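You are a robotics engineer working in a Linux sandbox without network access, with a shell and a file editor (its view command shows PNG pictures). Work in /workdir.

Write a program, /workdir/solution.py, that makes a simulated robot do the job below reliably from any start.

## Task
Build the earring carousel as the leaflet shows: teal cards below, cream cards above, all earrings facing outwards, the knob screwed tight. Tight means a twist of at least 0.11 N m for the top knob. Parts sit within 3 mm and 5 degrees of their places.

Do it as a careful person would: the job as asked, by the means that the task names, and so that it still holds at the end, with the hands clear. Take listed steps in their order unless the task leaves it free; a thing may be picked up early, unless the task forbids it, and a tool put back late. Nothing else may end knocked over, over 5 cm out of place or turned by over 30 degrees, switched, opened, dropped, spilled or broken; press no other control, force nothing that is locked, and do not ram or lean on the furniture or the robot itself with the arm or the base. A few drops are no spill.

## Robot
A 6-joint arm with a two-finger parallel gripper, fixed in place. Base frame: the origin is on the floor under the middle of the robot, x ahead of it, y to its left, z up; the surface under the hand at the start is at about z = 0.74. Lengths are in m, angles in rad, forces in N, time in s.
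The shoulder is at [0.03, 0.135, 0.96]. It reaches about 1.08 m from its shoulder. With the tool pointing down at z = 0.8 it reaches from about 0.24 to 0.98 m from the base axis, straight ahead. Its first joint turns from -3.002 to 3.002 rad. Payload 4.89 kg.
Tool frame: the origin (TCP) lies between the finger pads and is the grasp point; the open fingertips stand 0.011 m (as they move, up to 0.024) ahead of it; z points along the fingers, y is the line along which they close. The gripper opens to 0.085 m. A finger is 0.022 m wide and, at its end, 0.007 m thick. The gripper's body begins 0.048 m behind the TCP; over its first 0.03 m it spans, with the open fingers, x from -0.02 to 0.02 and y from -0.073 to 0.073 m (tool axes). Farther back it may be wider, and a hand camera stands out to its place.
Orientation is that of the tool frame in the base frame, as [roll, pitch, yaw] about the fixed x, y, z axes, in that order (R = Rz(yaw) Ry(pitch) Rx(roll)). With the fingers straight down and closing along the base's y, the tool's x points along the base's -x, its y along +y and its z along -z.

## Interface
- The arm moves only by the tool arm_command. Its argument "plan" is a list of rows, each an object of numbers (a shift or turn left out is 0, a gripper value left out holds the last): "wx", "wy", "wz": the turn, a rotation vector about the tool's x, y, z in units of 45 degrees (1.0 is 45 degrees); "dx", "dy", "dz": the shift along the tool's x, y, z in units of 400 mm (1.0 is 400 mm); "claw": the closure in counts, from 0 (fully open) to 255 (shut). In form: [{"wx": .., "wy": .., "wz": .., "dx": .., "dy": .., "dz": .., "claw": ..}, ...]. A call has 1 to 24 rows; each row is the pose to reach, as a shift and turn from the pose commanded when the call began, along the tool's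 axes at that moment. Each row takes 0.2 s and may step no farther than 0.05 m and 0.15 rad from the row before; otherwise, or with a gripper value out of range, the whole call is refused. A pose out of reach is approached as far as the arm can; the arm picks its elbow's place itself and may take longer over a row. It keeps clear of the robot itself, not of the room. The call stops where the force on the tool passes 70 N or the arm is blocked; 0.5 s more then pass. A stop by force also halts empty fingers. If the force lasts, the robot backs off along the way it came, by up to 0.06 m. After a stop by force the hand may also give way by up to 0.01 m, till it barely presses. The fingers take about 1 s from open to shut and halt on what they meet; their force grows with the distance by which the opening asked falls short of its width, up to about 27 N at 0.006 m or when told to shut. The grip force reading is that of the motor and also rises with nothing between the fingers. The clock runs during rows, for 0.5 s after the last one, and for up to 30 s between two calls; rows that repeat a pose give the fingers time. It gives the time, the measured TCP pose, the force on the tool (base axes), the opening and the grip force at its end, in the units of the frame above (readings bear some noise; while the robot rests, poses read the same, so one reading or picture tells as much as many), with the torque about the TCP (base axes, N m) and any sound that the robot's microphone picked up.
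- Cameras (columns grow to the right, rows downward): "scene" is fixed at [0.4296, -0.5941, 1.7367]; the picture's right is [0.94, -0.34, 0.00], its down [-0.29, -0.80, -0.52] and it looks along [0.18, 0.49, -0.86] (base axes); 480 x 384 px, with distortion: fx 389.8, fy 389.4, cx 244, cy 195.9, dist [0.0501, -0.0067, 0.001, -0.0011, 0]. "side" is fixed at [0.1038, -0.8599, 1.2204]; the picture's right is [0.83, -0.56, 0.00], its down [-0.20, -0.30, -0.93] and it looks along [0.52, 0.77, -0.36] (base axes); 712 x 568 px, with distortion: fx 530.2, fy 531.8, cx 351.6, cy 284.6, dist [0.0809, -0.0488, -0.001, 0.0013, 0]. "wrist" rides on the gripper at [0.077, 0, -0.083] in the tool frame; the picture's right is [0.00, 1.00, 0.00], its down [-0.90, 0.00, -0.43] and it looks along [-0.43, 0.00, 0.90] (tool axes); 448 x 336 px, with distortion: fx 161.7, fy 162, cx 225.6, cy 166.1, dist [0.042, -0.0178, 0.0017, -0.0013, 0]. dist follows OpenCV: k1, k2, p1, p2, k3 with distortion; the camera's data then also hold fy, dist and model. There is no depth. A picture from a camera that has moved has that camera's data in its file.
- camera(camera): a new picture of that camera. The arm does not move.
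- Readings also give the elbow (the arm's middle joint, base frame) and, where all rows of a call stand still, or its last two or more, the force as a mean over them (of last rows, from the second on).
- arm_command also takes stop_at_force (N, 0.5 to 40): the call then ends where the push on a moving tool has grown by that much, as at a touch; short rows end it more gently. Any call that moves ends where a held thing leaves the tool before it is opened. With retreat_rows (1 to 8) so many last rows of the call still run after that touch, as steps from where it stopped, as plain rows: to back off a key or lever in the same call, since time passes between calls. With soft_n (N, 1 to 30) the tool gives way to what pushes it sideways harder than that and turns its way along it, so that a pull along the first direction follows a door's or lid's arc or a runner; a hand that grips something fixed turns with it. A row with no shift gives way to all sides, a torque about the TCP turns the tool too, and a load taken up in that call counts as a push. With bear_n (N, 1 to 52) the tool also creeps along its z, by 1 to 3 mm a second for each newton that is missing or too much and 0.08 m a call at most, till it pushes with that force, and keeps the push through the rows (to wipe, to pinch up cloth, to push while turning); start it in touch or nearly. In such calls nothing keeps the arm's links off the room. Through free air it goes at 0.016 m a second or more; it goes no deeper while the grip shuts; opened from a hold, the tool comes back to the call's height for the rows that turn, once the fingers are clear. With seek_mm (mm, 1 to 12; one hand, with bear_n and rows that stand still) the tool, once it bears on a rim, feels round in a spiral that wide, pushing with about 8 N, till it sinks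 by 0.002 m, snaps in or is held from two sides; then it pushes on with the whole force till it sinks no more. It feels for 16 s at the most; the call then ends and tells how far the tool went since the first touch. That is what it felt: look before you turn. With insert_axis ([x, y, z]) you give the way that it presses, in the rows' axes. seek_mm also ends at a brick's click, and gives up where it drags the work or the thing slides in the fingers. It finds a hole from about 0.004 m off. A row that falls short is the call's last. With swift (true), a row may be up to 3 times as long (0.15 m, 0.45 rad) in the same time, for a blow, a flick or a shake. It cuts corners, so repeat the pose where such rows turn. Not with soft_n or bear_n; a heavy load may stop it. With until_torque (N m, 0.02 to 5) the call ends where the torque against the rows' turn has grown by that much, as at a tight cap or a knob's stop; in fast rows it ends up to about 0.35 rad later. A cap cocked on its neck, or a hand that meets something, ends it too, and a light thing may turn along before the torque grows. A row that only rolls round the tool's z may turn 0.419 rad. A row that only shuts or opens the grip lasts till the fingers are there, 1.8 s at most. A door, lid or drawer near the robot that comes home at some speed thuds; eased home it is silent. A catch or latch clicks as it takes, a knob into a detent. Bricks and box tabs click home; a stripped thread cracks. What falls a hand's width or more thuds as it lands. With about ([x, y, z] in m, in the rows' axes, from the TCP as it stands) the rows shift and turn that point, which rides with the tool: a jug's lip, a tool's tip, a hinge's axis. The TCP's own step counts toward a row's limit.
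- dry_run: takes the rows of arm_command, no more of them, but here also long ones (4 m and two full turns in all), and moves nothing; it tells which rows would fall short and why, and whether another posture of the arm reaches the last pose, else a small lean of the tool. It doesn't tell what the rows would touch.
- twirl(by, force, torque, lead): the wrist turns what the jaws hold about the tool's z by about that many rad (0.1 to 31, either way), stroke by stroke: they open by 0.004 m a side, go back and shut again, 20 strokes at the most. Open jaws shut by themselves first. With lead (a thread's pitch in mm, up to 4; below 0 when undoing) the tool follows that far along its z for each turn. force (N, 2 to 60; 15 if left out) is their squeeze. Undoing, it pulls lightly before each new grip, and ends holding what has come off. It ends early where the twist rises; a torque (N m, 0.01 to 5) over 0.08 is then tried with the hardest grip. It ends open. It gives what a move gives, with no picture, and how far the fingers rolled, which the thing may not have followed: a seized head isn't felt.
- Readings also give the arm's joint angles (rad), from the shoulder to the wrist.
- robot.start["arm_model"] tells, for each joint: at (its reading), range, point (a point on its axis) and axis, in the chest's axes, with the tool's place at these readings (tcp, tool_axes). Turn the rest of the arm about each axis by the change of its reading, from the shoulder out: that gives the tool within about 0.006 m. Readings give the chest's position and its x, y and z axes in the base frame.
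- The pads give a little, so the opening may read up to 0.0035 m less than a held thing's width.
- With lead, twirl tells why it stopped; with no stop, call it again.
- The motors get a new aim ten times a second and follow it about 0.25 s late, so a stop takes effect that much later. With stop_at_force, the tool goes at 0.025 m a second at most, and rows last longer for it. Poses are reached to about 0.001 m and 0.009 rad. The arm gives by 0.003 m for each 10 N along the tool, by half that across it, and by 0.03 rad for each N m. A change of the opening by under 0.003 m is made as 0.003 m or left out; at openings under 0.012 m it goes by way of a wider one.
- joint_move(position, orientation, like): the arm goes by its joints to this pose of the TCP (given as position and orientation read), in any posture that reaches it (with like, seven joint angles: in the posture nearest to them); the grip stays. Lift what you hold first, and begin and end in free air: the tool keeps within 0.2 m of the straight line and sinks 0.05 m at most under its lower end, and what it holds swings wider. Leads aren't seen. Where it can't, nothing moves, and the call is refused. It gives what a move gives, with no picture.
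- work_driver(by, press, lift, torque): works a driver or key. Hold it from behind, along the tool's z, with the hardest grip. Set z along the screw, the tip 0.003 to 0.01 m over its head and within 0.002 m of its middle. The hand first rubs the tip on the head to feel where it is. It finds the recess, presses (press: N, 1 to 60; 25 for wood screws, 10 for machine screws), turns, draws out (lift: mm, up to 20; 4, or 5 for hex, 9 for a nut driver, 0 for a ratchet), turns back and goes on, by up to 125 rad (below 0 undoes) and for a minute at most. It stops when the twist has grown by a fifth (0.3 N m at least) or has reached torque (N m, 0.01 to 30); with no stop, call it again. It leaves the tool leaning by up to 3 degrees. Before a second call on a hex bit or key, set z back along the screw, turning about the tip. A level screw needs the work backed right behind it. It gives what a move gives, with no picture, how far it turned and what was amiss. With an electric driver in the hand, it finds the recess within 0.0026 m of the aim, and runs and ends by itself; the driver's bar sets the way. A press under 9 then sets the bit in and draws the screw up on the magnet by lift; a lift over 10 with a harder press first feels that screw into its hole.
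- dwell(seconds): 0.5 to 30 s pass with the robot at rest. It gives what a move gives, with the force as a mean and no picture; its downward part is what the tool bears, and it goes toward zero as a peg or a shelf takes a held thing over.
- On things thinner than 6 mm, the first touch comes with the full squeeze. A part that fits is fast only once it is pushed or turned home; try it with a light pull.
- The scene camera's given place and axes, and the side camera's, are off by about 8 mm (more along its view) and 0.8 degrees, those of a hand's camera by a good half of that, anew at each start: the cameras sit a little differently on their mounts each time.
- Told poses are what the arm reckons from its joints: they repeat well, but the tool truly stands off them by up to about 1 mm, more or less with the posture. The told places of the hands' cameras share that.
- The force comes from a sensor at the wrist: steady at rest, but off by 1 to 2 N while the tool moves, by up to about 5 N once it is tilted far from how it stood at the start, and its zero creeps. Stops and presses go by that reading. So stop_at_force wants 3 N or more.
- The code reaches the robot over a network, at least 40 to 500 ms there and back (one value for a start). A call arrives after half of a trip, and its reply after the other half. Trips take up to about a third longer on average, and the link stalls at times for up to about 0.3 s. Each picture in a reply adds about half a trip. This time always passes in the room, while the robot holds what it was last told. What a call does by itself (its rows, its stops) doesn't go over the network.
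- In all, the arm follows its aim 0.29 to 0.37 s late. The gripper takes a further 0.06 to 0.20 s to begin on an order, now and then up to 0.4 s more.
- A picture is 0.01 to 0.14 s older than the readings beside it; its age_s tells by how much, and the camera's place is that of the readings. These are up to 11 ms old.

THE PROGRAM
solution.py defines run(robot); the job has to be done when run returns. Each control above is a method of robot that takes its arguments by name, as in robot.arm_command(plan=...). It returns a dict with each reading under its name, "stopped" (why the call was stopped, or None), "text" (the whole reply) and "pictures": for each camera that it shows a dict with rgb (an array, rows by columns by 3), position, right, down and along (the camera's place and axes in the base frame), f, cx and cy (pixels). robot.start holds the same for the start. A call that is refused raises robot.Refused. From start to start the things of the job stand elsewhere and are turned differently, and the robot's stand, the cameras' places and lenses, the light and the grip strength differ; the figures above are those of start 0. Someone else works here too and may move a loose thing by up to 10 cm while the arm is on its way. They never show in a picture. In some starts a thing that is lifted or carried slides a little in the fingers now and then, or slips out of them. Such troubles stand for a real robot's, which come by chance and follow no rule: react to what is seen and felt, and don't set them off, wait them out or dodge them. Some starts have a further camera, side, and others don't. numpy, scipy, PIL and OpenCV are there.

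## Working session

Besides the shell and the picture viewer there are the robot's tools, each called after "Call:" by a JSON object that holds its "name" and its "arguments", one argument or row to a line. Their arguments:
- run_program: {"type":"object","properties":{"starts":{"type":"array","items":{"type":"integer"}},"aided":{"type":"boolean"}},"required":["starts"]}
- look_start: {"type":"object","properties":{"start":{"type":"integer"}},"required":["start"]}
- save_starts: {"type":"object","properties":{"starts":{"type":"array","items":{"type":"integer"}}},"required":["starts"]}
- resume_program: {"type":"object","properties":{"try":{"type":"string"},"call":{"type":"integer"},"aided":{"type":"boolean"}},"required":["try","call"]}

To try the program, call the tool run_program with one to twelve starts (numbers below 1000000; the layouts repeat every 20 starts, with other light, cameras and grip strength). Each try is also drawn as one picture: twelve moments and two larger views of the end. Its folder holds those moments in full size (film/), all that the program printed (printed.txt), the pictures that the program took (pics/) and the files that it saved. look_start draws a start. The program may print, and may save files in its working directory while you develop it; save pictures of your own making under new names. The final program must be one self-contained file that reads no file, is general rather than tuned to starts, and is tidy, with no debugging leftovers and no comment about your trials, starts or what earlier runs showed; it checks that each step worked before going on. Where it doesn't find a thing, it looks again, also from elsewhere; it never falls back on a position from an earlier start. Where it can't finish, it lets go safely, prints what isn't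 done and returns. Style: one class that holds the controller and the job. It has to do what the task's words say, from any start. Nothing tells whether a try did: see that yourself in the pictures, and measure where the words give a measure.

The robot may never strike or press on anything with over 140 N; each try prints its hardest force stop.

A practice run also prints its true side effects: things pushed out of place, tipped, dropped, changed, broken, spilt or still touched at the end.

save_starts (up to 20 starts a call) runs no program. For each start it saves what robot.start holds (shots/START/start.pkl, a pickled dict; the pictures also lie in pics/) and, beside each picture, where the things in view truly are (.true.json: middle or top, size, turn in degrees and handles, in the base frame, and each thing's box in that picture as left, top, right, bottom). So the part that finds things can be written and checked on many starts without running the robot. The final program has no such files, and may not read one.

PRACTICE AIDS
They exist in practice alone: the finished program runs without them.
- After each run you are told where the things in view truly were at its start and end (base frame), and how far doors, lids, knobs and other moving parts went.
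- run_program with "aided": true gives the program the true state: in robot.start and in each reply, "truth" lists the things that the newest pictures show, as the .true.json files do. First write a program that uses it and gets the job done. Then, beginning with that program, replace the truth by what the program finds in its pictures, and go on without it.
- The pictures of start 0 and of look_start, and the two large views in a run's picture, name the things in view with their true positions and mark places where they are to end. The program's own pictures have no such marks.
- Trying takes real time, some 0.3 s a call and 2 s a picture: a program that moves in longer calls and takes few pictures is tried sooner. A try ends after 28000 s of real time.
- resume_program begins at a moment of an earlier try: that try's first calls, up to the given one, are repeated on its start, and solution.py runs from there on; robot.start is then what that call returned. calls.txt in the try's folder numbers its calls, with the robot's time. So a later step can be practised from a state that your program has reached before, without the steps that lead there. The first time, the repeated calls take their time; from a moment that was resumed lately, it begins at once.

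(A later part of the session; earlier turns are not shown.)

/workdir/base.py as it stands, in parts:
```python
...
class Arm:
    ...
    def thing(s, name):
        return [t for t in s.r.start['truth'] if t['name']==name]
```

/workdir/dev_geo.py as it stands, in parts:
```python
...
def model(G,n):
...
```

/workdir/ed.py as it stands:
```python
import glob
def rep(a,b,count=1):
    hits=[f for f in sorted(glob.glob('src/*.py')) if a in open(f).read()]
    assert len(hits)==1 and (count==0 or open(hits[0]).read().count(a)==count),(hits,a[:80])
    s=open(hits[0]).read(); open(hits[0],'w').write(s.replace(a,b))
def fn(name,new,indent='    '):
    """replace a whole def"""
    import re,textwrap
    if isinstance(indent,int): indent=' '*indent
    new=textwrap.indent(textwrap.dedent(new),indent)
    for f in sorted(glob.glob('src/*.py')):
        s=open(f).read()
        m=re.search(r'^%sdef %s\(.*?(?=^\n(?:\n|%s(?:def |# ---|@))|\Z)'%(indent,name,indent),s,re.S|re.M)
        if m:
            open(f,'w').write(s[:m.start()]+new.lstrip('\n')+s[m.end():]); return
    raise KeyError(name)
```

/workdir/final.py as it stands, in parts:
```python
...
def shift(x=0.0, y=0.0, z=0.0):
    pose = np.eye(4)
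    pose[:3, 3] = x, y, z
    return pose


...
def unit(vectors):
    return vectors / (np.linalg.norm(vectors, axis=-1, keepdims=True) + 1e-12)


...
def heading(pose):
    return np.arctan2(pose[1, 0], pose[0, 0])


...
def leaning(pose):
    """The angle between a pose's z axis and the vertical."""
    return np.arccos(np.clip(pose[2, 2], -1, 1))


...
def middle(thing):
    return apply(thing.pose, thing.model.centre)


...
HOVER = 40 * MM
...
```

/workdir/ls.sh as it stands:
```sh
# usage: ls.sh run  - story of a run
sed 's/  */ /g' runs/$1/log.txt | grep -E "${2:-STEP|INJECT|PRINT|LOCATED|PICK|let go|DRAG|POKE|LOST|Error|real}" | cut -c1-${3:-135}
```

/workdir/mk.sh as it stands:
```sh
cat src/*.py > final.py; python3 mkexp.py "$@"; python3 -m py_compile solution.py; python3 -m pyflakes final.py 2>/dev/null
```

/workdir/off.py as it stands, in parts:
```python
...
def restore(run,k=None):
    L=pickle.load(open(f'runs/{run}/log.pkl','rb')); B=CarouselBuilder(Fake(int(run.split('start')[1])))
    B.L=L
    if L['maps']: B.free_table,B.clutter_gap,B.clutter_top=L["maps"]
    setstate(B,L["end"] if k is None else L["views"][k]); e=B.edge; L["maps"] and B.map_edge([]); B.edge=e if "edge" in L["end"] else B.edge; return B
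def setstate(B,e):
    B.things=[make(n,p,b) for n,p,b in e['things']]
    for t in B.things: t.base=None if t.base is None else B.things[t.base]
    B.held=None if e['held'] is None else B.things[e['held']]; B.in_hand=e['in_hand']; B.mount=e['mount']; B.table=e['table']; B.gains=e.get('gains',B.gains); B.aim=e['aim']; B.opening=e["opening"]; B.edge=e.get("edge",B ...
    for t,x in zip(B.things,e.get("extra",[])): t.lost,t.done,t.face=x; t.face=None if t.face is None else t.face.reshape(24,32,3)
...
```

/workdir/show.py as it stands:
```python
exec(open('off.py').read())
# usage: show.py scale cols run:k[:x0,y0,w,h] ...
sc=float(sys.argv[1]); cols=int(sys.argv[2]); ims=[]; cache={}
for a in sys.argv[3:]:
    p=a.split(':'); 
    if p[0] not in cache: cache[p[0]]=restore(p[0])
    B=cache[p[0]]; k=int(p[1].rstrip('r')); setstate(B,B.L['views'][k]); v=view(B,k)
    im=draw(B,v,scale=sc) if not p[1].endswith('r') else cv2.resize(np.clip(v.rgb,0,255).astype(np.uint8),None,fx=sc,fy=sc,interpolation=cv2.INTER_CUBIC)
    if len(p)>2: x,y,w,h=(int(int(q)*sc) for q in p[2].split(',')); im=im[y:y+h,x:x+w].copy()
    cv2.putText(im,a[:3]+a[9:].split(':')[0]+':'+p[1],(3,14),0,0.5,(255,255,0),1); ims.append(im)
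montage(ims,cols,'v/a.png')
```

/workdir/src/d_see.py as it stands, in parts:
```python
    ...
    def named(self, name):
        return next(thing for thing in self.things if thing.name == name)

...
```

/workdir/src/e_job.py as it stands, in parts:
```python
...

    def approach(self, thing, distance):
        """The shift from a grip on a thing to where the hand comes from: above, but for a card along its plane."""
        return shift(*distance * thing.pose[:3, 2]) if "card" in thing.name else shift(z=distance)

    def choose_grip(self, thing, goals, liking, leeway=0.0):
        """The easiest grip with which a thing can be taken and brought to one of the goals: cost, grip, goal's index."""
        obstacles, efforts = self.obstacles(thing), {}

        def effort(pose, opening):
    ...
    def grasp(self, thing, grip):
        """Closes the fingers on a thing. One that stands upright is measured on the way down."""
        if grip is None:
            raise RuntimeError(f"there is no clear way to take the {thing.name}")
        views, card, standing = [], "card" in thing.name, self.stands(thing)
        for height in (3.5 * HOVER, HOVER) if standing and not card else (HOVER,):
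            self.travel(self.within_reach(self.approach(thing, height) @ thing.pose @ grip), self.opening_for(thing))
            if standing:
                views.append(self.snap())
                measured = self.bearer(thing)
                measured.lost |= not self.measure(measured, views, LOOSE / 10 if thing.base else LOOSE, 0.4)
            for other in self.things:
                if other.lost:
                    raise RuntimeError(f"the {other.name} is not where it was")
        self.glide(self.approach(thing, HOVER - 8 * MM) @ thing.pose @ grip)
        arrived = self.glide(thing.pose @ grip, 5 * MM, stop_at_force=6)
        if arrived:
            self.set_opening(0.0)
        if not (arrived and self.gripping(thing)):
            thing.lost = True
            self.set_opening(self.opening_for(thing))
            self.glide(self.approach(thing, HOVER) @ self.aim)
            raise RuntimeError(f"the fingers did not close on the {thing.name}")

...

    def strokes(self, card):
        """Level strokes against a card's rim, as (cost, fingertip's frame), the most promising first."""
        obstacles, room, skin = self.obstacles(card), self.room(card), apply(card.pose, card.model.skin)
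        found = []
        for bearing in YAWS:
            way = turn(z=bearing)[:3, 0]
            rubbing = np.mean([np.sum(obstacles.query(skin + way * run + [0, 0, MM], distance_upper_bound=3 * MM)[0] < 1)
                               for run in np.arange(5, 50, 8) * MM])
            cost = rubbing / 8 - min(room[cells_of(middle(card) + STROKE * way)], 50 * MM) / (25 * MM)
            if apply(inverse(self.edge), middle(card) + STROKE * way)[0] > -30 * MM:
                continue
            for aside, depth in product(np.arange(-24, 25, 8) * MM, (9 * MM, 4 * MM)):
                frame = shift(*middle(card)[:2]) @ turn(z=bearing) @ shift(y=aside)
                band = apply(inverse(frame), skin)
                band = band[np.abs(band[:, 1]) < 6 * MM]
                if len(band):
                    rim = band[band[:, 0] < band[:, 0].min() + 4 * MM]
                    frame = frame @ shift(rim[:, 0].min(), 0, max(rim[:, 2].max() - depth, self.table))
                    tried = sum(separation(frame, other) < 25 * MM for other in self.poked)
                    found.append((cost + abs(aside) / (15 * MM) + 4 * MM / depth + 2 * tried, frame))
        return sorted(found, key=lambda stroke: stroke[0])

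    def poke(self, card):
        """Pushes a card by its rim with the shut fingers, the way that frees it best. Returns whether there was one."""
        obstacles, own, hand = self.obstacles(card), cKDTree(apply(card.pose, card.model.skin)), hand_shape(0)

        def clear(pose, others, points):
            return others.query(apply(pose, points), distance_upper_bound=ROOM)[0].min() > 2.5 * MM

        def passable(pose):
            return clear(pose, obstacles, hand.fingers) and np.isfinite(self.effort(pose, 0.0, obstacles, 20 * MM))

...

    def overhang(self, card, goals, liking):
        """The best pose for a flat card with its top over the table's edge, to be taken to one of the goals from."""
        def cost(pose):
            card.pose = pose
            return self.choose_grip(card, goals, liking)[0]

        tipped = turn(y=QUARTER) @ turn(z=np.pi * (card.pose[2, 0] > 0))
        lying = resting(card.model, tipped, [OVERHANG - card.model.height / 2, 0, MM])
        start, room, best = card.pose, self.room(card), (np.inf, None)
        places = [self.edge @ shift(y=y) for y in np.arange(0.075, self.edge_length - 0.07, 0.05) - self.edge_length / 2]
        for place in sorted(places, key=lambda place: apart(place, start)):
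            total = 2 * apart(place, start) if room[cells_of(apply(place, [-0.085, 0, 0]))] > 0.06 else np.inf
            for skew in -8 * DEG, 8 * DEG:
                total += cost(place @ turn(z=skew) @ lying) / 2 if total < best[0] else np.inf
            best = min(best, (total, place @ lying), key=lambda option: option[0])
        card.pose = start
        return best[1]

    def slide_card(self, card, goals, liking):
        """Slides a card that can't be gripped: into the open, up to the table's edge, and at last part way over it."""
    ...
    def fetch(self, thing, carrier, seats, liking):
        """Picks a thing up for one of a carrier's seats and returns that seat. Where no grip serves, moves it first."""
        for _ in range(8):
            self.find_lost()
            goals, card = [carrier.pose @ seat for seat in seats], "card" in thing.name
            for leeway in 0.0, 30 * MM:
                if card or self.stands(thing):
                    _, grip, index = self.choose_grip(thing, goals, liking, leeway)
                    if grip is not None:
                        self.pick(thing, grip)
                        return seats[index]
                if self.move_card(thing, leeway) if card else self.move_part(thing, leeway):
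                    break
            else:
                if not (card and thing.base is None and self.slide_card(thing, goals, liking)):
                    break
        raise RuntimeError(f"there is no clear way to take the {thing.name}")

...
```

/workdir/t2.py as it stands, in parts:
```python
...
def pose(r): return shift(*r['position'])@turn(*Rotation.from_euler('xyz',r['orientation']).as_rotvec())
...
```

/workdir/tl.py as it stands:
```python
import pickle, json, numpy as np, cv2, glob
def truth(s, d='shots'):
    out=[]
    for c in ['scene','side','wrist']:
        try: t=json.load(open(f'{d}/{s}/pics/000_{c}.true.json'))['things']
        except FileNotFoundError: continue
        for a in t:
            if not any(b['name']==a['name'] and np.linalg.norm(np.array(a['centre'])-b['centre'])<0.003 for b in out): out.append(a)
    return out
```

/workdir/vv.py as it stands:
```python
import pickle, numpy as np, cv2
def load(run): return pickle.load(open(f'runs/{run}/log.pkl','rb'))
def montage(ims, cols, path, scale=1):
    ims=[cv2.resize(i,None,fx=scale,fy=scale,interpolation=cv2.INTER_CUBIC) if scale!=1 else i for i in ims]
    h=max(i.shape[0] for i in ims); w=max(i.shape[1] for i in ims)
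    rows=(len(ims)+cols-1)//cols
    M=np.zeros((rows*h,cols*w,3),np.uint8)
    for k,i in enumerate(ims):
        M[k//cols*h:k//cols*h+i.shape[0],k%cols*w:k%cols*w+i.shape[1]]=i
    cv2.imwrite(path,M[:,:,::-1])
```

```bash
cd /workdir; for r in 038_start1 039_start5 040_start3; do sh ls.sh $r "STEP|INJECT|PRINT|LOCATED|PICK|let go|DRAG|POKE|LOST|Error|real|TEXT|search" 170 | head -24; echo; done; python3 show.py 2 2 038_start1:0 038_start1:1
```

```text
[0 399s] STEP 9 the small tier
[2 403s] LOST ['small tier'] v 0
[2 403s] search small tier [0] 0.83 at [ 612.4 -236. 32.7] lean 124 x_up 0.62 top -141 base None err [-0.6 -0. -0.2] yaw -39.1 tilt 123 cpu 2.9
[4 410s] search small tier [0, 1] 0.75 at [ 613.1 -235.7 31.8] lean 123 x_up -0.05 top -141 base None err [ 0.1 0.3 -1.1] yaw -5.6 tilt 123 cpu 4.8
[4 410s] LOCATED small tier at [ 613.1 -235.7 31.8] lean 123 x_up -0.05 top -141 base None err [ 0.1 0.3 -1.1] yaw -5.6 tilt 123
[4 410s] PRINT Setback at the small tier: there is no clear way to take the small tier.
[6 419s] PRINT Setback at the small tier: there is no clear way to take the small tier.
[8 422s] PRINT Setback at the small tier: there is no clear way to take the small tier.
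[10 425s] PRINT Setback at the small tier: there is no clear way to take the small tier.
[12 429s] PRINT Setback at the small tier: there is no clear way to take the small tier.
[14 432s] PRINT Setback at the small tier: there is no clear way to take the small tier.
[16 435s] PRINT Setback at the small tier: there is no clear way to take the small tier.
[18 438s] PRINT Setback at the small tier: there is no clear way to take the small tier.
[18 438s] PRINT Not done: the small tier, the knob, cream card 1, cream card 2, cream card 3, cream card 4, the check of the cream cards
[18 438s] real 54 cpu 17 pics 2

[0 356s] STEP 10 the knob
[2 359s] LOST ['knob'] v 0
[2 359s] search knob [0] 0.52 at [ 610.7 -123.4 145.3] lean 0 x_up 0.00 top 0 base None err [ 0.7 -2.4 -5. ] yaw 0.0 tilt 12 cpu 1.0
[4 364s] search knob [0, 1] 0.57 at [ 610.3 -121.1 148.9] lean 0 x_up 0.00 top 0 base None err [ 0.3 -0.1 -1.4] yaw 0.0 tilt 12 cpu 1.4
[6 372s] search knob [0, 1, 2] 0.46 at [ 610.1 -120.3 149.9] lean 0 x_up 0.00 top 0 base None err [ 0.1 0.7 -0.4] yaw 0.0 tilt 12 cpu 2.7
[8 379s] search knob [0, 1, 2, 3] 0.41 at [ 610.5 -120.7 149.6] lean 0 x_up 0.00 top 0 base None err [ 0.5 0.3 -0.7] yaw 0.0 tilt 12 cpu 2.6
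[10 386s] search knob [0, 1, 2, 3, 4] 0.45 at [ 609.9 -120.4 149.7] lean 0 x_up 0.00 top 0 base None err [-0.1 0.6 -0.6] yaw 0.0 tilt 12 cpu 4.2
[12 396s] search knob [0, 1, 2, 3, 4, 5] 0.44 at [ 609.9 -120.5 149.7] lean 0 x_up 0.00 top 0 base None err [-0.1 0.5 -0.5] yaw 0.0 tilt 12 cpu 3.8
[14 405s] search knob [0, 1, 2, 3, 4, 5, 6] 0.54 at [ 610.4 -121.1 149. ] lean 0 x_up 0.00 top 0 base None err [ 0.4 -0.1 -1.3] yaw 0.0 tilt 12 cpu 5.4
[14 405s] LOCATED knob at [ 610.4 -121.1 149. ] lean 0 x_up 0.00 top 0 base None err [ 0.4 -0.1 -1.3] yaw 0.0 tilt 12
[14 405s] PICK knob tilt 40 gyaw -67.5 roll -1.3 span 0.38 gaps [20. 7. 20. 20. 20. 20. 20.]
[21 427s] let go at 2.3 F [2.6, 2.5, 0.4]
[25 433s] search knob [7] 0.89 at [ 498.6 -262.7 8.2] lean 0 x_up 0.00 top 0 base None err [-1.4 -0.7 -1.1] yaw 0.0 tilt 0 cpu 1.1
[27 439s] search knob [7, 8] 0.91 at [ 499.2 -261.9 8.2] lean 0 x_up 0.00 top 0 base None err [-0.8 0.1 -1.1] yaw 0.0 tilt 0 cpu 1.7
[27 439s] LOCATED knob at [ 499.2 -261.9 8.2] lean 0 x_up 0.00 top 0 base None err [-0.8 0.1 -1.1] yaw 0.0 tilt 0
[27 439s] PICK knob tilt 0 gyaw -67.5 roll -1.7 span 0.4 gaps [20. 20. 20. 20. 20. 11.2 20. ]
[41 461s] TEXT None 19.548 [('carou', [0.632, -0.101, 0.842], 21.0, 0), ('large', [0.632, -0.101, 0.786], -160.0, 0), ('small', [0.632, -0.101, 0.896], -159.0, 0), ('top 
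[42 527s] TEXT None 15.708 [('carou', [0.632, -0.101, 0.842], 21.0, 0), ('large', [0.632, -0.101, 0.786], -160.0, 0), ('small', [0.632, -0.101, 0.896], -159.0, 0), ('top 
[43 589s] TEXT the twist at the wrist rose to the torque asked for 2.147 [('carou', [0.632, -0.101, 0.842], 21.0, 0), ('large', [0.632, -0.101, 0.786], -160.0, 0), ('smal
[44 616s] TEXT the twist at the wrist rose to the torque asked for 0.0 [('carou', [0.632, -0.101, 0.842], 21.0, 0), ('large', [0.632, -0.101, 0.786], -160.0, 0), ('small'
[47 632s] PRINT The carousel is built.
[47 632s] real 488 cpu 41 pics 14

[0 428s] STEP 10 the knob
[2 430s] LOST ['knob'] v 0
[2 430s] search knob [0] 0.57 at [ 559.2 -370.6 8.2] lean 0 x_up 0.00 top 0 base None err [ 4.2 -3.6 -4.4] yaw 0.0 tilt 86 cpu 1.0
[4 434s] search knob [0, 1] 0.6 at [ 557.5 -367.1 12.4] lean 90 x_up -1.00 top 157 base None err [ 2.5 -0.1 -0.2] yaw 0.0 tilt 86 cpu 1.2
[6 439s] search knob [0, 1, 2] 0.72 at [ 555.9 -366.7 12.4] lean 90 x_up -1.00 top 145 base None err [ 0.9 0.3 -0.2] yaw 0.0 tilt 86 cpu 2.5
[6 439s] LOCATED knob at [ 555.9 -366.7 12.4] lean 90 x_up -1.00 top 145 base None err [ 0.9 0.3 -0.2] yaw 0.0 tilt 86
[6 439s] PICK knob tilt 45 gyaw 180.0 roll -0.2 span 0.36 gaps [20. 20. 20. 20. 20. 9.4 20. ]
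[13 458s] let go at 8.0 F [0.5, 1.7, 3.7]
[17 465s] search knob [3] 0.89 at [ 502.8 -342.1 8.2] lean 0 x_up 0.00 top 0 base None err [ 0.8 -0.1 -0.4] yaw 0.0 tilt 180 cpu 0.7
[19 470s] search knob [3, 4] 0.94 at [ 502.8 -342.1 8.2] lean 0 x_up 0.00 top 0 base None err [ 0.8 -0.1 -0.4] yaw 0.0 tilt 180 cpu 1.6
[19 470s] LOCATED knob at [ 502.8 -342.1 8.2] lean 180 x_up 0.00 top -30 base None err [ 0.8 -0.1 -0.4] yaw 0.0 tilt 180
[19 470s] PICK knob tilt 45 gyaw 45.0 roll -1.5 span 0.36 gaps [20. 20. 20. 20. 20. 9.4 20. ]
[26 491s] let go at 3.7 F [0.0, 2.0, 3.9]
[30 498s] search knob [5] 0.86 at [ 499. -223.2 12.4] lean 90 x_up -1.00 top -24 base None err [ 0. -0.2 -0.2] yaw 0.0 tilt 86 cpu 0.7
[32 504s] search knob [5, 6] 0.56 at [ 498.5 -222.7 12.4] lean 90 x_up -1.00 top -17 base None err [-0.5 0.3 -0.2] yaw 0.0 tilt 86 cpu 1.4
[34 509s] search knob [5, 6, 7] 0.67 at [ 498.5 -222.5 12.4] lean 90 x_up -1.00 top 157 base None err [-0.5 0.5 -0.2] yaw 0.0 tilt 86 cpu 2.4
[34 509s] LOCATED knob at [ 498.5 -222.5 12.4] lean 90 x_up -1.00 top 157 base None err [-0.5 0.5 -0.2] yaw 0.0 tilt 86
[34 509s] PICK knob tilt 25 gyaw 180.0 roll -0.4 span 0.27 gaps [20. 20. 20. 20. 20. 9.8 20. ]
[43 533s] let go at 7.2 F [0.5, 1.6, 5.4]
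[47 540s] search knob [8] 0.87 at [ 499.9 -380.3 8.2] lean 0 x_up 0.00 top 0 base None err [-0.1 -0.3 -0.4] yaw 0.0 tilt 0 cpu 0.9
[49 545s] search knob [8, 9] 0.93 at [ 500. -380.3 8.2] lean 0 x_up 0.00 top 0 base None err [-0. -0.3 -0.4] yaw 0.0 tilt 0 cpu 1.7
[49 545s] LOCATED knob at [ 500. -380.3 8.2] lean 0 x_up 0.00 top 0 base None err [-0. -0.3 -0.4] yaw 0.0 tilt 0
[49 545s] PICK knob tilt 0 gyaw -90.0 roll -1.4 span 0.47 gaps [20. 20. 20. 20. 20. 11.2 20. ]
[63 568s] TEXT None 19.024 [('carou', [0.628, -0.001, 0.842], -95.0, 0), ('large', [0.627, -0.001, 0.786], -45.0, 0), ('small', [0.628, -0.001, 0.896], 135.0, 0), ('top k
```

View /workdir/v/a.png

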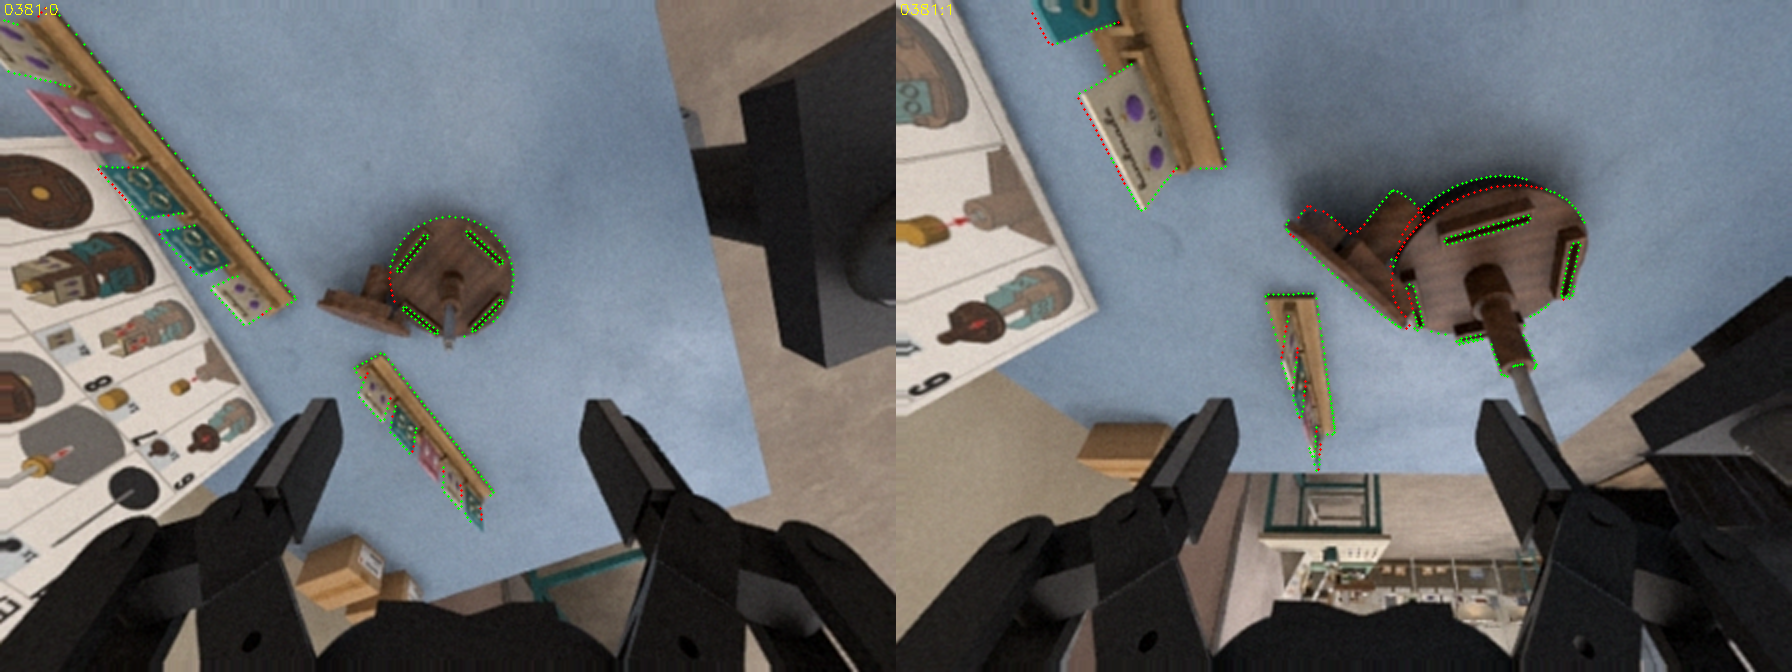

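```bash
cd /workdir && python3 - <<'E'
exec(open('ed.py').read())
s=open('src/e_job.py').read()
a=s.index('    def strokes('); b=s.index('    def overhang(')
part=s[a:b].replace("a card's rim","a thing's rim").replace("Pushes a card","Pushes a thing").replace('card','thing')
part=part.replace("product(np.arange(-24, 25, 8) * MM, (9 * MM, 4 * MM))","product(np.linspace(-0.9, 0.9, 7) * thing.model.radius, (9 * MM, 4 * MM))")
part=part.replace("abs(aside) / (15 * MM)","1.7 * abs(aside) / thing.model.radius")
s=s[:a]+part+s[b:]
open('src/e_job.py','w').write(s)
rep('''                if not (card and thing.base is None and self.slide_card(thing, goals, liking)):
                    break''','''                if thing.base or not (self.slide_card(thing, goals, liking) if card else self.poke(thing)):
                    break''')
E
cat > t19.py <<'E'
exec(open('off.py').read())
B=restore('038_start1'); setstate(B,B.L['views'][-1]); t=B.named('small tier'); t.pose=B.L['end']['things'][[x[0] for x in B.L['end']['things']].index('small tier')][1]; t.lost=False
print(middle(t), B.named('foot').pose[:3,3], t.pose[:3,2])
t0=time.time(); S=B.strokes(t); print(time.time()-t0)
for c,f in S[:12]: print(round(c,2),round(heading(f)/DEG),(f[:3,3]-[0,0,B.table])*1e3)
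B.travel=lambda p,o:print('travel',p[:3,3]*1e3,leaning(p@DOWN)/DEG)
def glide(p,*a,**k): print('glide',p[:3,3]*1e3); B.aim=p
B.glide=glide
t0=time.time(); print(B.poke(t),time.time()-t0, B.poked and heading(B.poked[-1])/DEG)
E
python3 t19.py
```

```text
[ 0.61 -0.24  0.77] [ 0.52 -0.2   0.74] [-0.64 -0.53 -0.55]
0.20818495750427246
-1.56 0 [ 581.91 -235.71   17.11]
-1.56 -45 [ 581.58 -204.2    61.99]
-1.53 23 [ 578.38 -250.09   18.1 ]
-1.49 -67 [ 589.42 -178.57   54.42]
-1.43 -23 [ 584.64 -223.93   74.5 ]
-1.05 0 [ 584.58 -218.31   72.43]
-1.05 -45 [ 586.72 -184.74   61.13]
-1.05 0 [ 578.69 -253.11   17.54]
-1.05 -45 [ 580.71 -227.94   70.36]
-1.02 23 [ 586.22 -228.01   72.43]
-1.02 23 [ 586.42 -265.59   16.84]
-1.0 0 [ 581.91 -235.71   22.11]
travel [ 581.76 -160.09  838.78] 0.0
glide [ 581.76 -160.09  818.78]
glide [ 615.44 -241.39  818.78]
glide [ 613.91 -237.7   818.78]
glide [ 613.91 -237.7   858.78]
True 0.5437867641448975 -67.49999999999999
```

```bash
cd /workdir && sh mk.sh "dict(steps=1,limit=130)" 033_start1:48:9
```

```text
033_start1:48:9 view 48 call 160 skip 9
```

Call:
{"name": "resume_program", "arguments": {
  "try": "033_start1",
  "call": 160,
  "aided": true
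}}

```text
start 1: the program ran to its end; ended at 648 s after 87 calls; force stops 0; side effects: none; picture: runs/041_start1/film.png
truly, at the start (base frame, m): carousel foot middle [0.522, -0.202, 0.842], turned 178.0 degrees; bearing ring middle [0.617, 0.223, 0.745], turned 160.0 degrees; spacer tube middle [0.598, 0.156, 0.767], turned -3.0 degrees; large tier middle [0.545, 0.011, 0.76], turned 19.0 degrees; earring card middle [0.684, 0.153, 0.782], turned -89.0 degrees; earring card middle [0.688, -0.051, 0.782], turned -89.0 degrees; earring card middle [0.743, -0.382, 0.782], turned -90.0 degrees; earring card middle [0.743, -0.45, 0.782], turned -90.0 degrees; small tier middle [0.613, -0.374, 0.775], turned -78.0 degrees; earring card middle [0.685, 0.085, 0.782], turned -89.0 degrees; earring card middle [0.69, -0.119, 0.782], turned -89.0 degrees; earring card middle [0.743, -0.314, 0.782], turned -90.0 degrees; earring card middle [0.743, -0.586, 0.782], turned -90.0 degrees; top knob middle [0.594, -0.634, 0.749], turned 8.0 degrees; earring card middle [0.687, 0.017, 0.782], turned -89.0 degrees; card rack middle [0.689, 0.017, 0.751], turned -89.0 degrees
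truly, at the end (base frame, m): carousel foot middle [0.522, -0.202, 0.842], turned 178.0 degrees; spacer tube middle [0.522, -0.201, 0.834], turned -29.0 degrees; large tier middle [0.521, -0.202, 0.786], turned 19.0 degrees; earring card middle [0.684, 0.153, 0.782], turned -89.0 degrees; earring card middle [0.688, -0.051, 0.782], turned -89.0 degrees; earring card middle [0.743, -0.382, 0.782], turned -90.0 degrees; earring card middle [0.743, -0.45, 0.782], turned -90.0 degrees; small tier middle [0.522, -0.201, 0.896], turned -161.0 degrees; earring card middle [0.685, 0.085, 0.782], turned -89.0 degrees; earring card middle [0.69, -0.119, 0.782], turned -89.0 degrees; earring card middle [0.743, -0.314, 0.782], turned -90.0 degrees; earring card middle [0.743, -0.586, 0.782], turned -90.0 degrees; top knob middle [0.594, -0.634, 0.749], turned 8.0 degrees; earring card middle [0.687, 0.017, 0.782], turned -89.0 degrees; card rack middle [0.689, 0.017, 0.751], turned -89.0 degrees; card rack middle [0.745, -0.45, 0.751], turned -90.0 degrees
Setback at the small tier: the fingers did not close on the small tier.
The carousel is built.
```

```bash
cd /workdir; sh ls.sh 041_start1 "STEP|INJECT|PRINT|LOCATED|PICK|let go|DRAG|POKE|LOST|Error|real|TEXT|STOP" 170 | head -44
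```

```text
[0 399s] STEP 9 the small tier
[2 403s] LOST ['small tier'] v 0
[4 409s] LOCATED small tier at [ 612.5 -236.2 33. ] lean 123 x_up 0.83 top -141 base None err [-0.5 -0.2 0.1] yaw -3.7 tilt 123
[10 435s] POKE True (-67, array([ 588.8, -178.8, 54.5])) from at [ 612.5 -236.2 33. ] lean 123 x_up 0.83 top -141 base N
[14 448s] LOCATED small tier at [ 652.9 -300.6 32.8] lean 123 x_up 0.83 top -135 base None err [-0.1 -0.6 -0.1] yaw -0.2 tilt 123
[14 448s] PICK small tier tilt -60 gyaw -176.5 roll 1.1 span 0.53 gaps [20. 20. 20. 20. 20. 12.4 20. ]
[22 468s] PRINT Setback at the small tier: the fingers did not close on the small tier.
[28 486s] LOCATED small tier at [ 637.2 -251.3 32.4] lean 123 x_up -0.79 top 177 base None err [ 0.2 -0.3 -0.5] yaw -30.8 tilt 123
[33 504s] POKE True (-90, array([ 637.2, -205.9, 71.9])) from at [ 637.2 -251.3 32.4] lean 123 x_up -0.79 top 177 base N
[39 523s] LOCATED small tier at [ 647.9 -311.1 33. ] lean 123 x_up -0.75 top 174 base None err [-0.1 -0.1 0.1] yaw -44.2 tilt 123
[39 523s] PICK small tier tilt 25 gyaw -26.2 roll -0.6 span 0.44 gaps [20. 20. 20. 16.3 20. 13.7 20. ]
[46 545s] let go at -2.0 F [0.8, 0.5, -1.2]
[52 560s] LOCATED small tier at [ 545.9 -421.3 33.2] lean 123 x_up 0.84 top 171 base None err [-0.1 -0.3 0.3] yaw 5.1 tilt 123
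[52 560s] PICK small tier tilt -60 gyaw -176.3 roll 2.3 span 0.39 gaps [20. 20. 20. 20. 20. 12.9 20. ]
[62 591s] STOP [4] row 9: the force on the tool changed by a [0.419, -0.4112, 0.8152] [0.3, 2.0, 0.6] 0.031 
[63 594s] let go at 13.0 F [0.3, 2.0, 0.6]
[69 608s] LOCATED small tier at [ 420. -422.9 35. ] lean 0 x_up 0.00 top 0 base None err [0. 0.1 0.1] yaw 0.4 tilt 0
[69 608s] PICK small tier tilt 0 gyaw 22.5 roll 0.4 span 0.45 gaps [20. 20. 20. 20. 20. 20. 20.]
[83 640s] let go at 0.2 F [0.4, 0.7, 2.8]
[87 648s] PRINT The carousel is built.
[87 648s] real 367 cpu 78 pics 18
```

```bash
cd /workdir && cat t1.py | head -20; python3 t1.py 041_start1 446 472 "small tier" 0.65 -0.3; python3 t1.py 041_start1 560 600 "small tier" 0.5 -0.42
```

```text
import pickle,sys,numpy as np
L=pickle.load(open(f'runs/{sys.argv[1]}/log.pkl','rb'))
a,b=float(sys.argv[2]),float(sys.argv[3])
for n,k,r in L['calls']:
    if a<=r['clock']<=b:
        T=r.get('truth',[])
        print(round(r['clock']),n,k,r['position'],np.round(r['orientation'],2),r['joint angles'],r['ft_force'],(r['stopped'] or '')[:150],r.get('sound',''))
        if len(sys.argv)>4: print('      ',[(t['name'][:4],t['centre'],t['yaw'],t.get('tilt')) for t in T if sys.argv[4] in t['name'] and abs(t['centre'][0]-float(sys.argv[5]))<0.13 and abs(t['centre'][1]-float(sys.argv[6]))<0.13])
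448 arm_command {} [0.6222, -0.2476, 0.9362] [3.14 0.44 2.62] [-0.66, 0.258, 0.0, 2.03, 2.723, 1.51, -0.12] [0.7, 0.1, 0.1]  
       [('smal', [0.653, -0.3, 0.773], 52.0, 123)]Traceback (most recent call last):
  File "/workdir/t1.py", line 5, in <module>
    if a<=r['clock']<=b:
          ~^^^^^^^^^
KeyError: 'clock'
Traceback (most recent call last):
  File "/workdir/t1.py", line 5, in <module>
    if a<=r['clock']<=b:
          ~^^^^^^^^^
KeyError: 'clock'
```

```bash
cd /workdir && sed -i "s/if a<=r\['clock'\]<=b:/if 'clock' in r and a<=r['clock']<=b:/" t1.py; python3 t1.py 041_start1 446 472 "small tier" 0.65 -0.3 | cut -c1-200; python3 t1.py 041_start1 560 600 "small tier" 0.5 -0.42 | cut -c1-200
```

```text
448 arm_command {} [0.6222, -0.2476, 0.9362] [3.14 0.44 2.62] [-0.66, 0.258, 0.0, 2.03, 2.723, 1.51, -0.12] [0.7, 0.1, 0.1]  
       [('smal', [0.653, -0.3, 0.773], 52.0, 123)]
458 arm_command {} [0.6334, -0.3212, 0.8062] [ 3.14 -1.    0.8 ] [-1.038, 0.721, 0.0, 1.742, 2.087, 0.621, 1.115] [0.1, -1.7, -3.5]  
       [('smal', [0.637, -0.251, 0.773], 85.0, 123)]
460 arm_command {} [0.6332, -0.3215, 0.8058] [ 3.14 -1.04  0.8 ] [-1.047, 0.735, 0.0, 1.735, 2.04, 0.585, 1.068] [-0.1, -2.2, -3.8]  
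       [('smal', [0.637, -0.251, 0.773], 85.0, 123)]
461 arm_command {} [0.6326, -0.3205, 0.7984] [ 3.14 -1.04  0.8 ] [-1.047, 0.747, 0.0, 1.737, 2.054, 0.585, 1.066] [0.6, -2.4, -2.3]  
       [('smal', [0.637, -0.251, 0.773], 85.0, 123)]
463 arm_command {'stop_at_force': 6} [0.6328, -0.3206, 0.7659] [ 3.14 -1.04  0.8 ] [-1.047, 0.81, 0.0, 1.733, 2.114, 0.585, 1.066] [1.2, -2.2, -3.0]  
       [('smal', [0.637, -0.251, 0.773], 85.0, 123)]
465 arm_command {} [0.6328, -0.3207, 0.7661] [ 3.14 -1.04  0.8 ] [-1.047, 0.81, 0.0, 1.733, 2.115, 0.585, 1.066] [1.1, -2.4, -3.0]  
       [('smal', [0.637, -0.251, 0.773], 85.0, 123)]
467 arm_command {} [0.6328, -0.3207, 0.7661] [ 3.14 -1.04  0.8 ] [-1.047, 0.81, 0.0, 1.733, 2.115, 0.585, 1.066] [1.0, -2.2, -3.1]  
       [('smal', [0.637, -0.251, 0.773], 85.0, 123)]
468 arm_command {} [0.6325, -0.3205, 0.8058] [ 3.14 -1.04  0.8 ] [-1.047, 0.733, 0.0, 1.737, 2.044, 0.585, 1.068] [0.3, -2.1, -3.1]  
       [('smal', [0.637, -0.251, 0.773], 85.0, 123)]
470 arm_command {} [0.6329, -0.3203, 0.8066] [ 3.14 -1.04  0.8 ] [-1.047, 0.731, 0.0, 1.737, 2.04, 0.585, 1.068] [0.5, -2.0, -3.3]  
       [('smal', [0.637, -0.251, 0.773], 85.0, 123)]
472 arm_command {} [0.6326, -0.3206, 0.8465] [ 3.14 -1.04  0.8 ] [-1.047, 0.66, 0.0, 1.73, 1.963, 0.585, 1.07] [0.6, -2.0, -3.3]  
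       [('smal', [0.637, -0.251, 0.773], 85.0, 123)]
571 arm_command {} [0.5177, -0.4186, 0.8551] [ 3.14 -0.2   0.35] [-1.037, 0.45, 0.0, 1.827, 2.321, 1.375, 1.763] [0.3, -0.4, 5.8]  
       [('smal', [0.546, -0.422, 0.773], 84.0, 124)]
574 arm_command {} [0.5179, -0.4167, 0.8044] [ 3.14 -1.04 -0.15] [-1.288, 0.801, 0.0, 2.204, 3.632, 0.672, 2.318] [1.7, -1.1, -0.9]  
       [('smal', [0.556, -0.414, 0.773], 85.0, 123)]
576 arm_command {} [0.5185, -0.4174, 0.7978] [-3.14 -1.04 -0.15] [-1.286, 0.819, 0.0, 2.197, 3.643, 0.672, 2.318] [1.5, -1.7, -0.6]  
       [('smal', [0.556, -0.414, 0.773], 85.0, 123)]
578 arm_command {'stop_at_force': 6} [0.5187, -0.4174, 0.7658] [ 3.14 -1.04 -0.15] [-1.286, 0.911, 0.0, 2.169, 3.709, 0.672, 2.318] [1.5, -1.6, -0.2]  
       [('smal', [0.556, -0.414, 0.773], 85.0, 123)]
580 arm_command {} [0.5186, -0.4172, 0.766] [ 3.14 -1.04 -0.15] [-1.286, 0.911, 0.0, 2.169, 3.711, 0.672, 2.318] [1.3, -2.0, -0.4]  
       [('smal', [0.555, -0.423, 0.774], 96.0, 128)]
582 arm_command {} [0.5188, -0.417, 0.8056] [ 3.14 -1.04 -0.15] [-1.286, 0.796, 0.0, 2.203, 3.625, 0.674, 2.318] [1.2, -2.3, -1.9]  
       [('smal', [0.556, -0.422, 0.813], 96.0, 128)]
589 arm_command {} [0.419, -0.411, 0.8744] [3.14 0.39 1.64] [-1.023, 0.276, 0.0, 2.187, 2.813, 1.745, 0.449] [0.3, 1.5, -0.1]  
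       [('smal', [0.418, -0.398, 0.839], 168.0, 46)]
591 arm_command {} [0.4188, -0.4111, 0.8342] [-3.14  1.1   1.64] [-0.862, 0.819, 0.0, 2.3, 4.128, 2.135, 0.323] [0.6, 2.1, 0.8]  
       [('smal', [0.42, -0.425, 0.799], 162.0, 5)]
594 arm_command {'stop_at_force': 4} [0.419, -0.4112, 0.8152] [-3.14  1.11  1.64] [-0.86, 0.881, 0.0, 2.281, 4.175, 2.136, 0.323] [0.3, 2.0, 0.6] stopped in row 9: the force on the tool changed by as 
       [('smal', [0.42, -0.425, 0.78], 162.0, 5)]
595 arm_command {} [0.419, -0.4113, 0.8152] [-3.14  1.11  1.64] [-0.86, 0.88, 0.0, 2.281, 4.173, 2.136, 0.325] [0.2, 2.0, 0.6]  
       [('smal', [0.42, -0.423, 0.775], 161.0, 0)]
597 arm_command {} [0.4193, -0.411, 0.8553] [-3.14  1.11  1.64] [-0.86, 0.754, 0.0, 2.314, 4.077, 2.138, 0.325] [0.1, 2.3, 1.0]  
       [('smal', [0.42, -0.423, 0.775], 161.0, 0)]
```

```bash
cd /workdir && python3 - <<'E'
exec(open('ed.py').read())
fn('approach','''
def approach(self, thing, distance):
    """The shift from a grip to where the hand comes from: above, but along a card's face or an overhanging disc."""
    axis, way = thing.pose[:3, 2], np.array([0.0, 0.0, 1.0])
    if "tier" in thing.name and axis[2] < 0:
        way = unit(way - axis[2] * axis)
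    return shift(*distance * (axis if "card" in thing.name else way))
''')
rep('''        for height in (3.5 * HOVER, HOVER) if standing and not card else (HOVER,):''','''        for height in [HOVER] if card else [3.5 * HOVER, HOVER]:''')
E
sh mk.sh "dict(drops={'card':0.25,'ring':0.2,'large tier':0.3,'spacer':0.5,'small tier':0.3,'knob':0.2},limit=900,**{'go on':True})"
```

```text
(no output)
```

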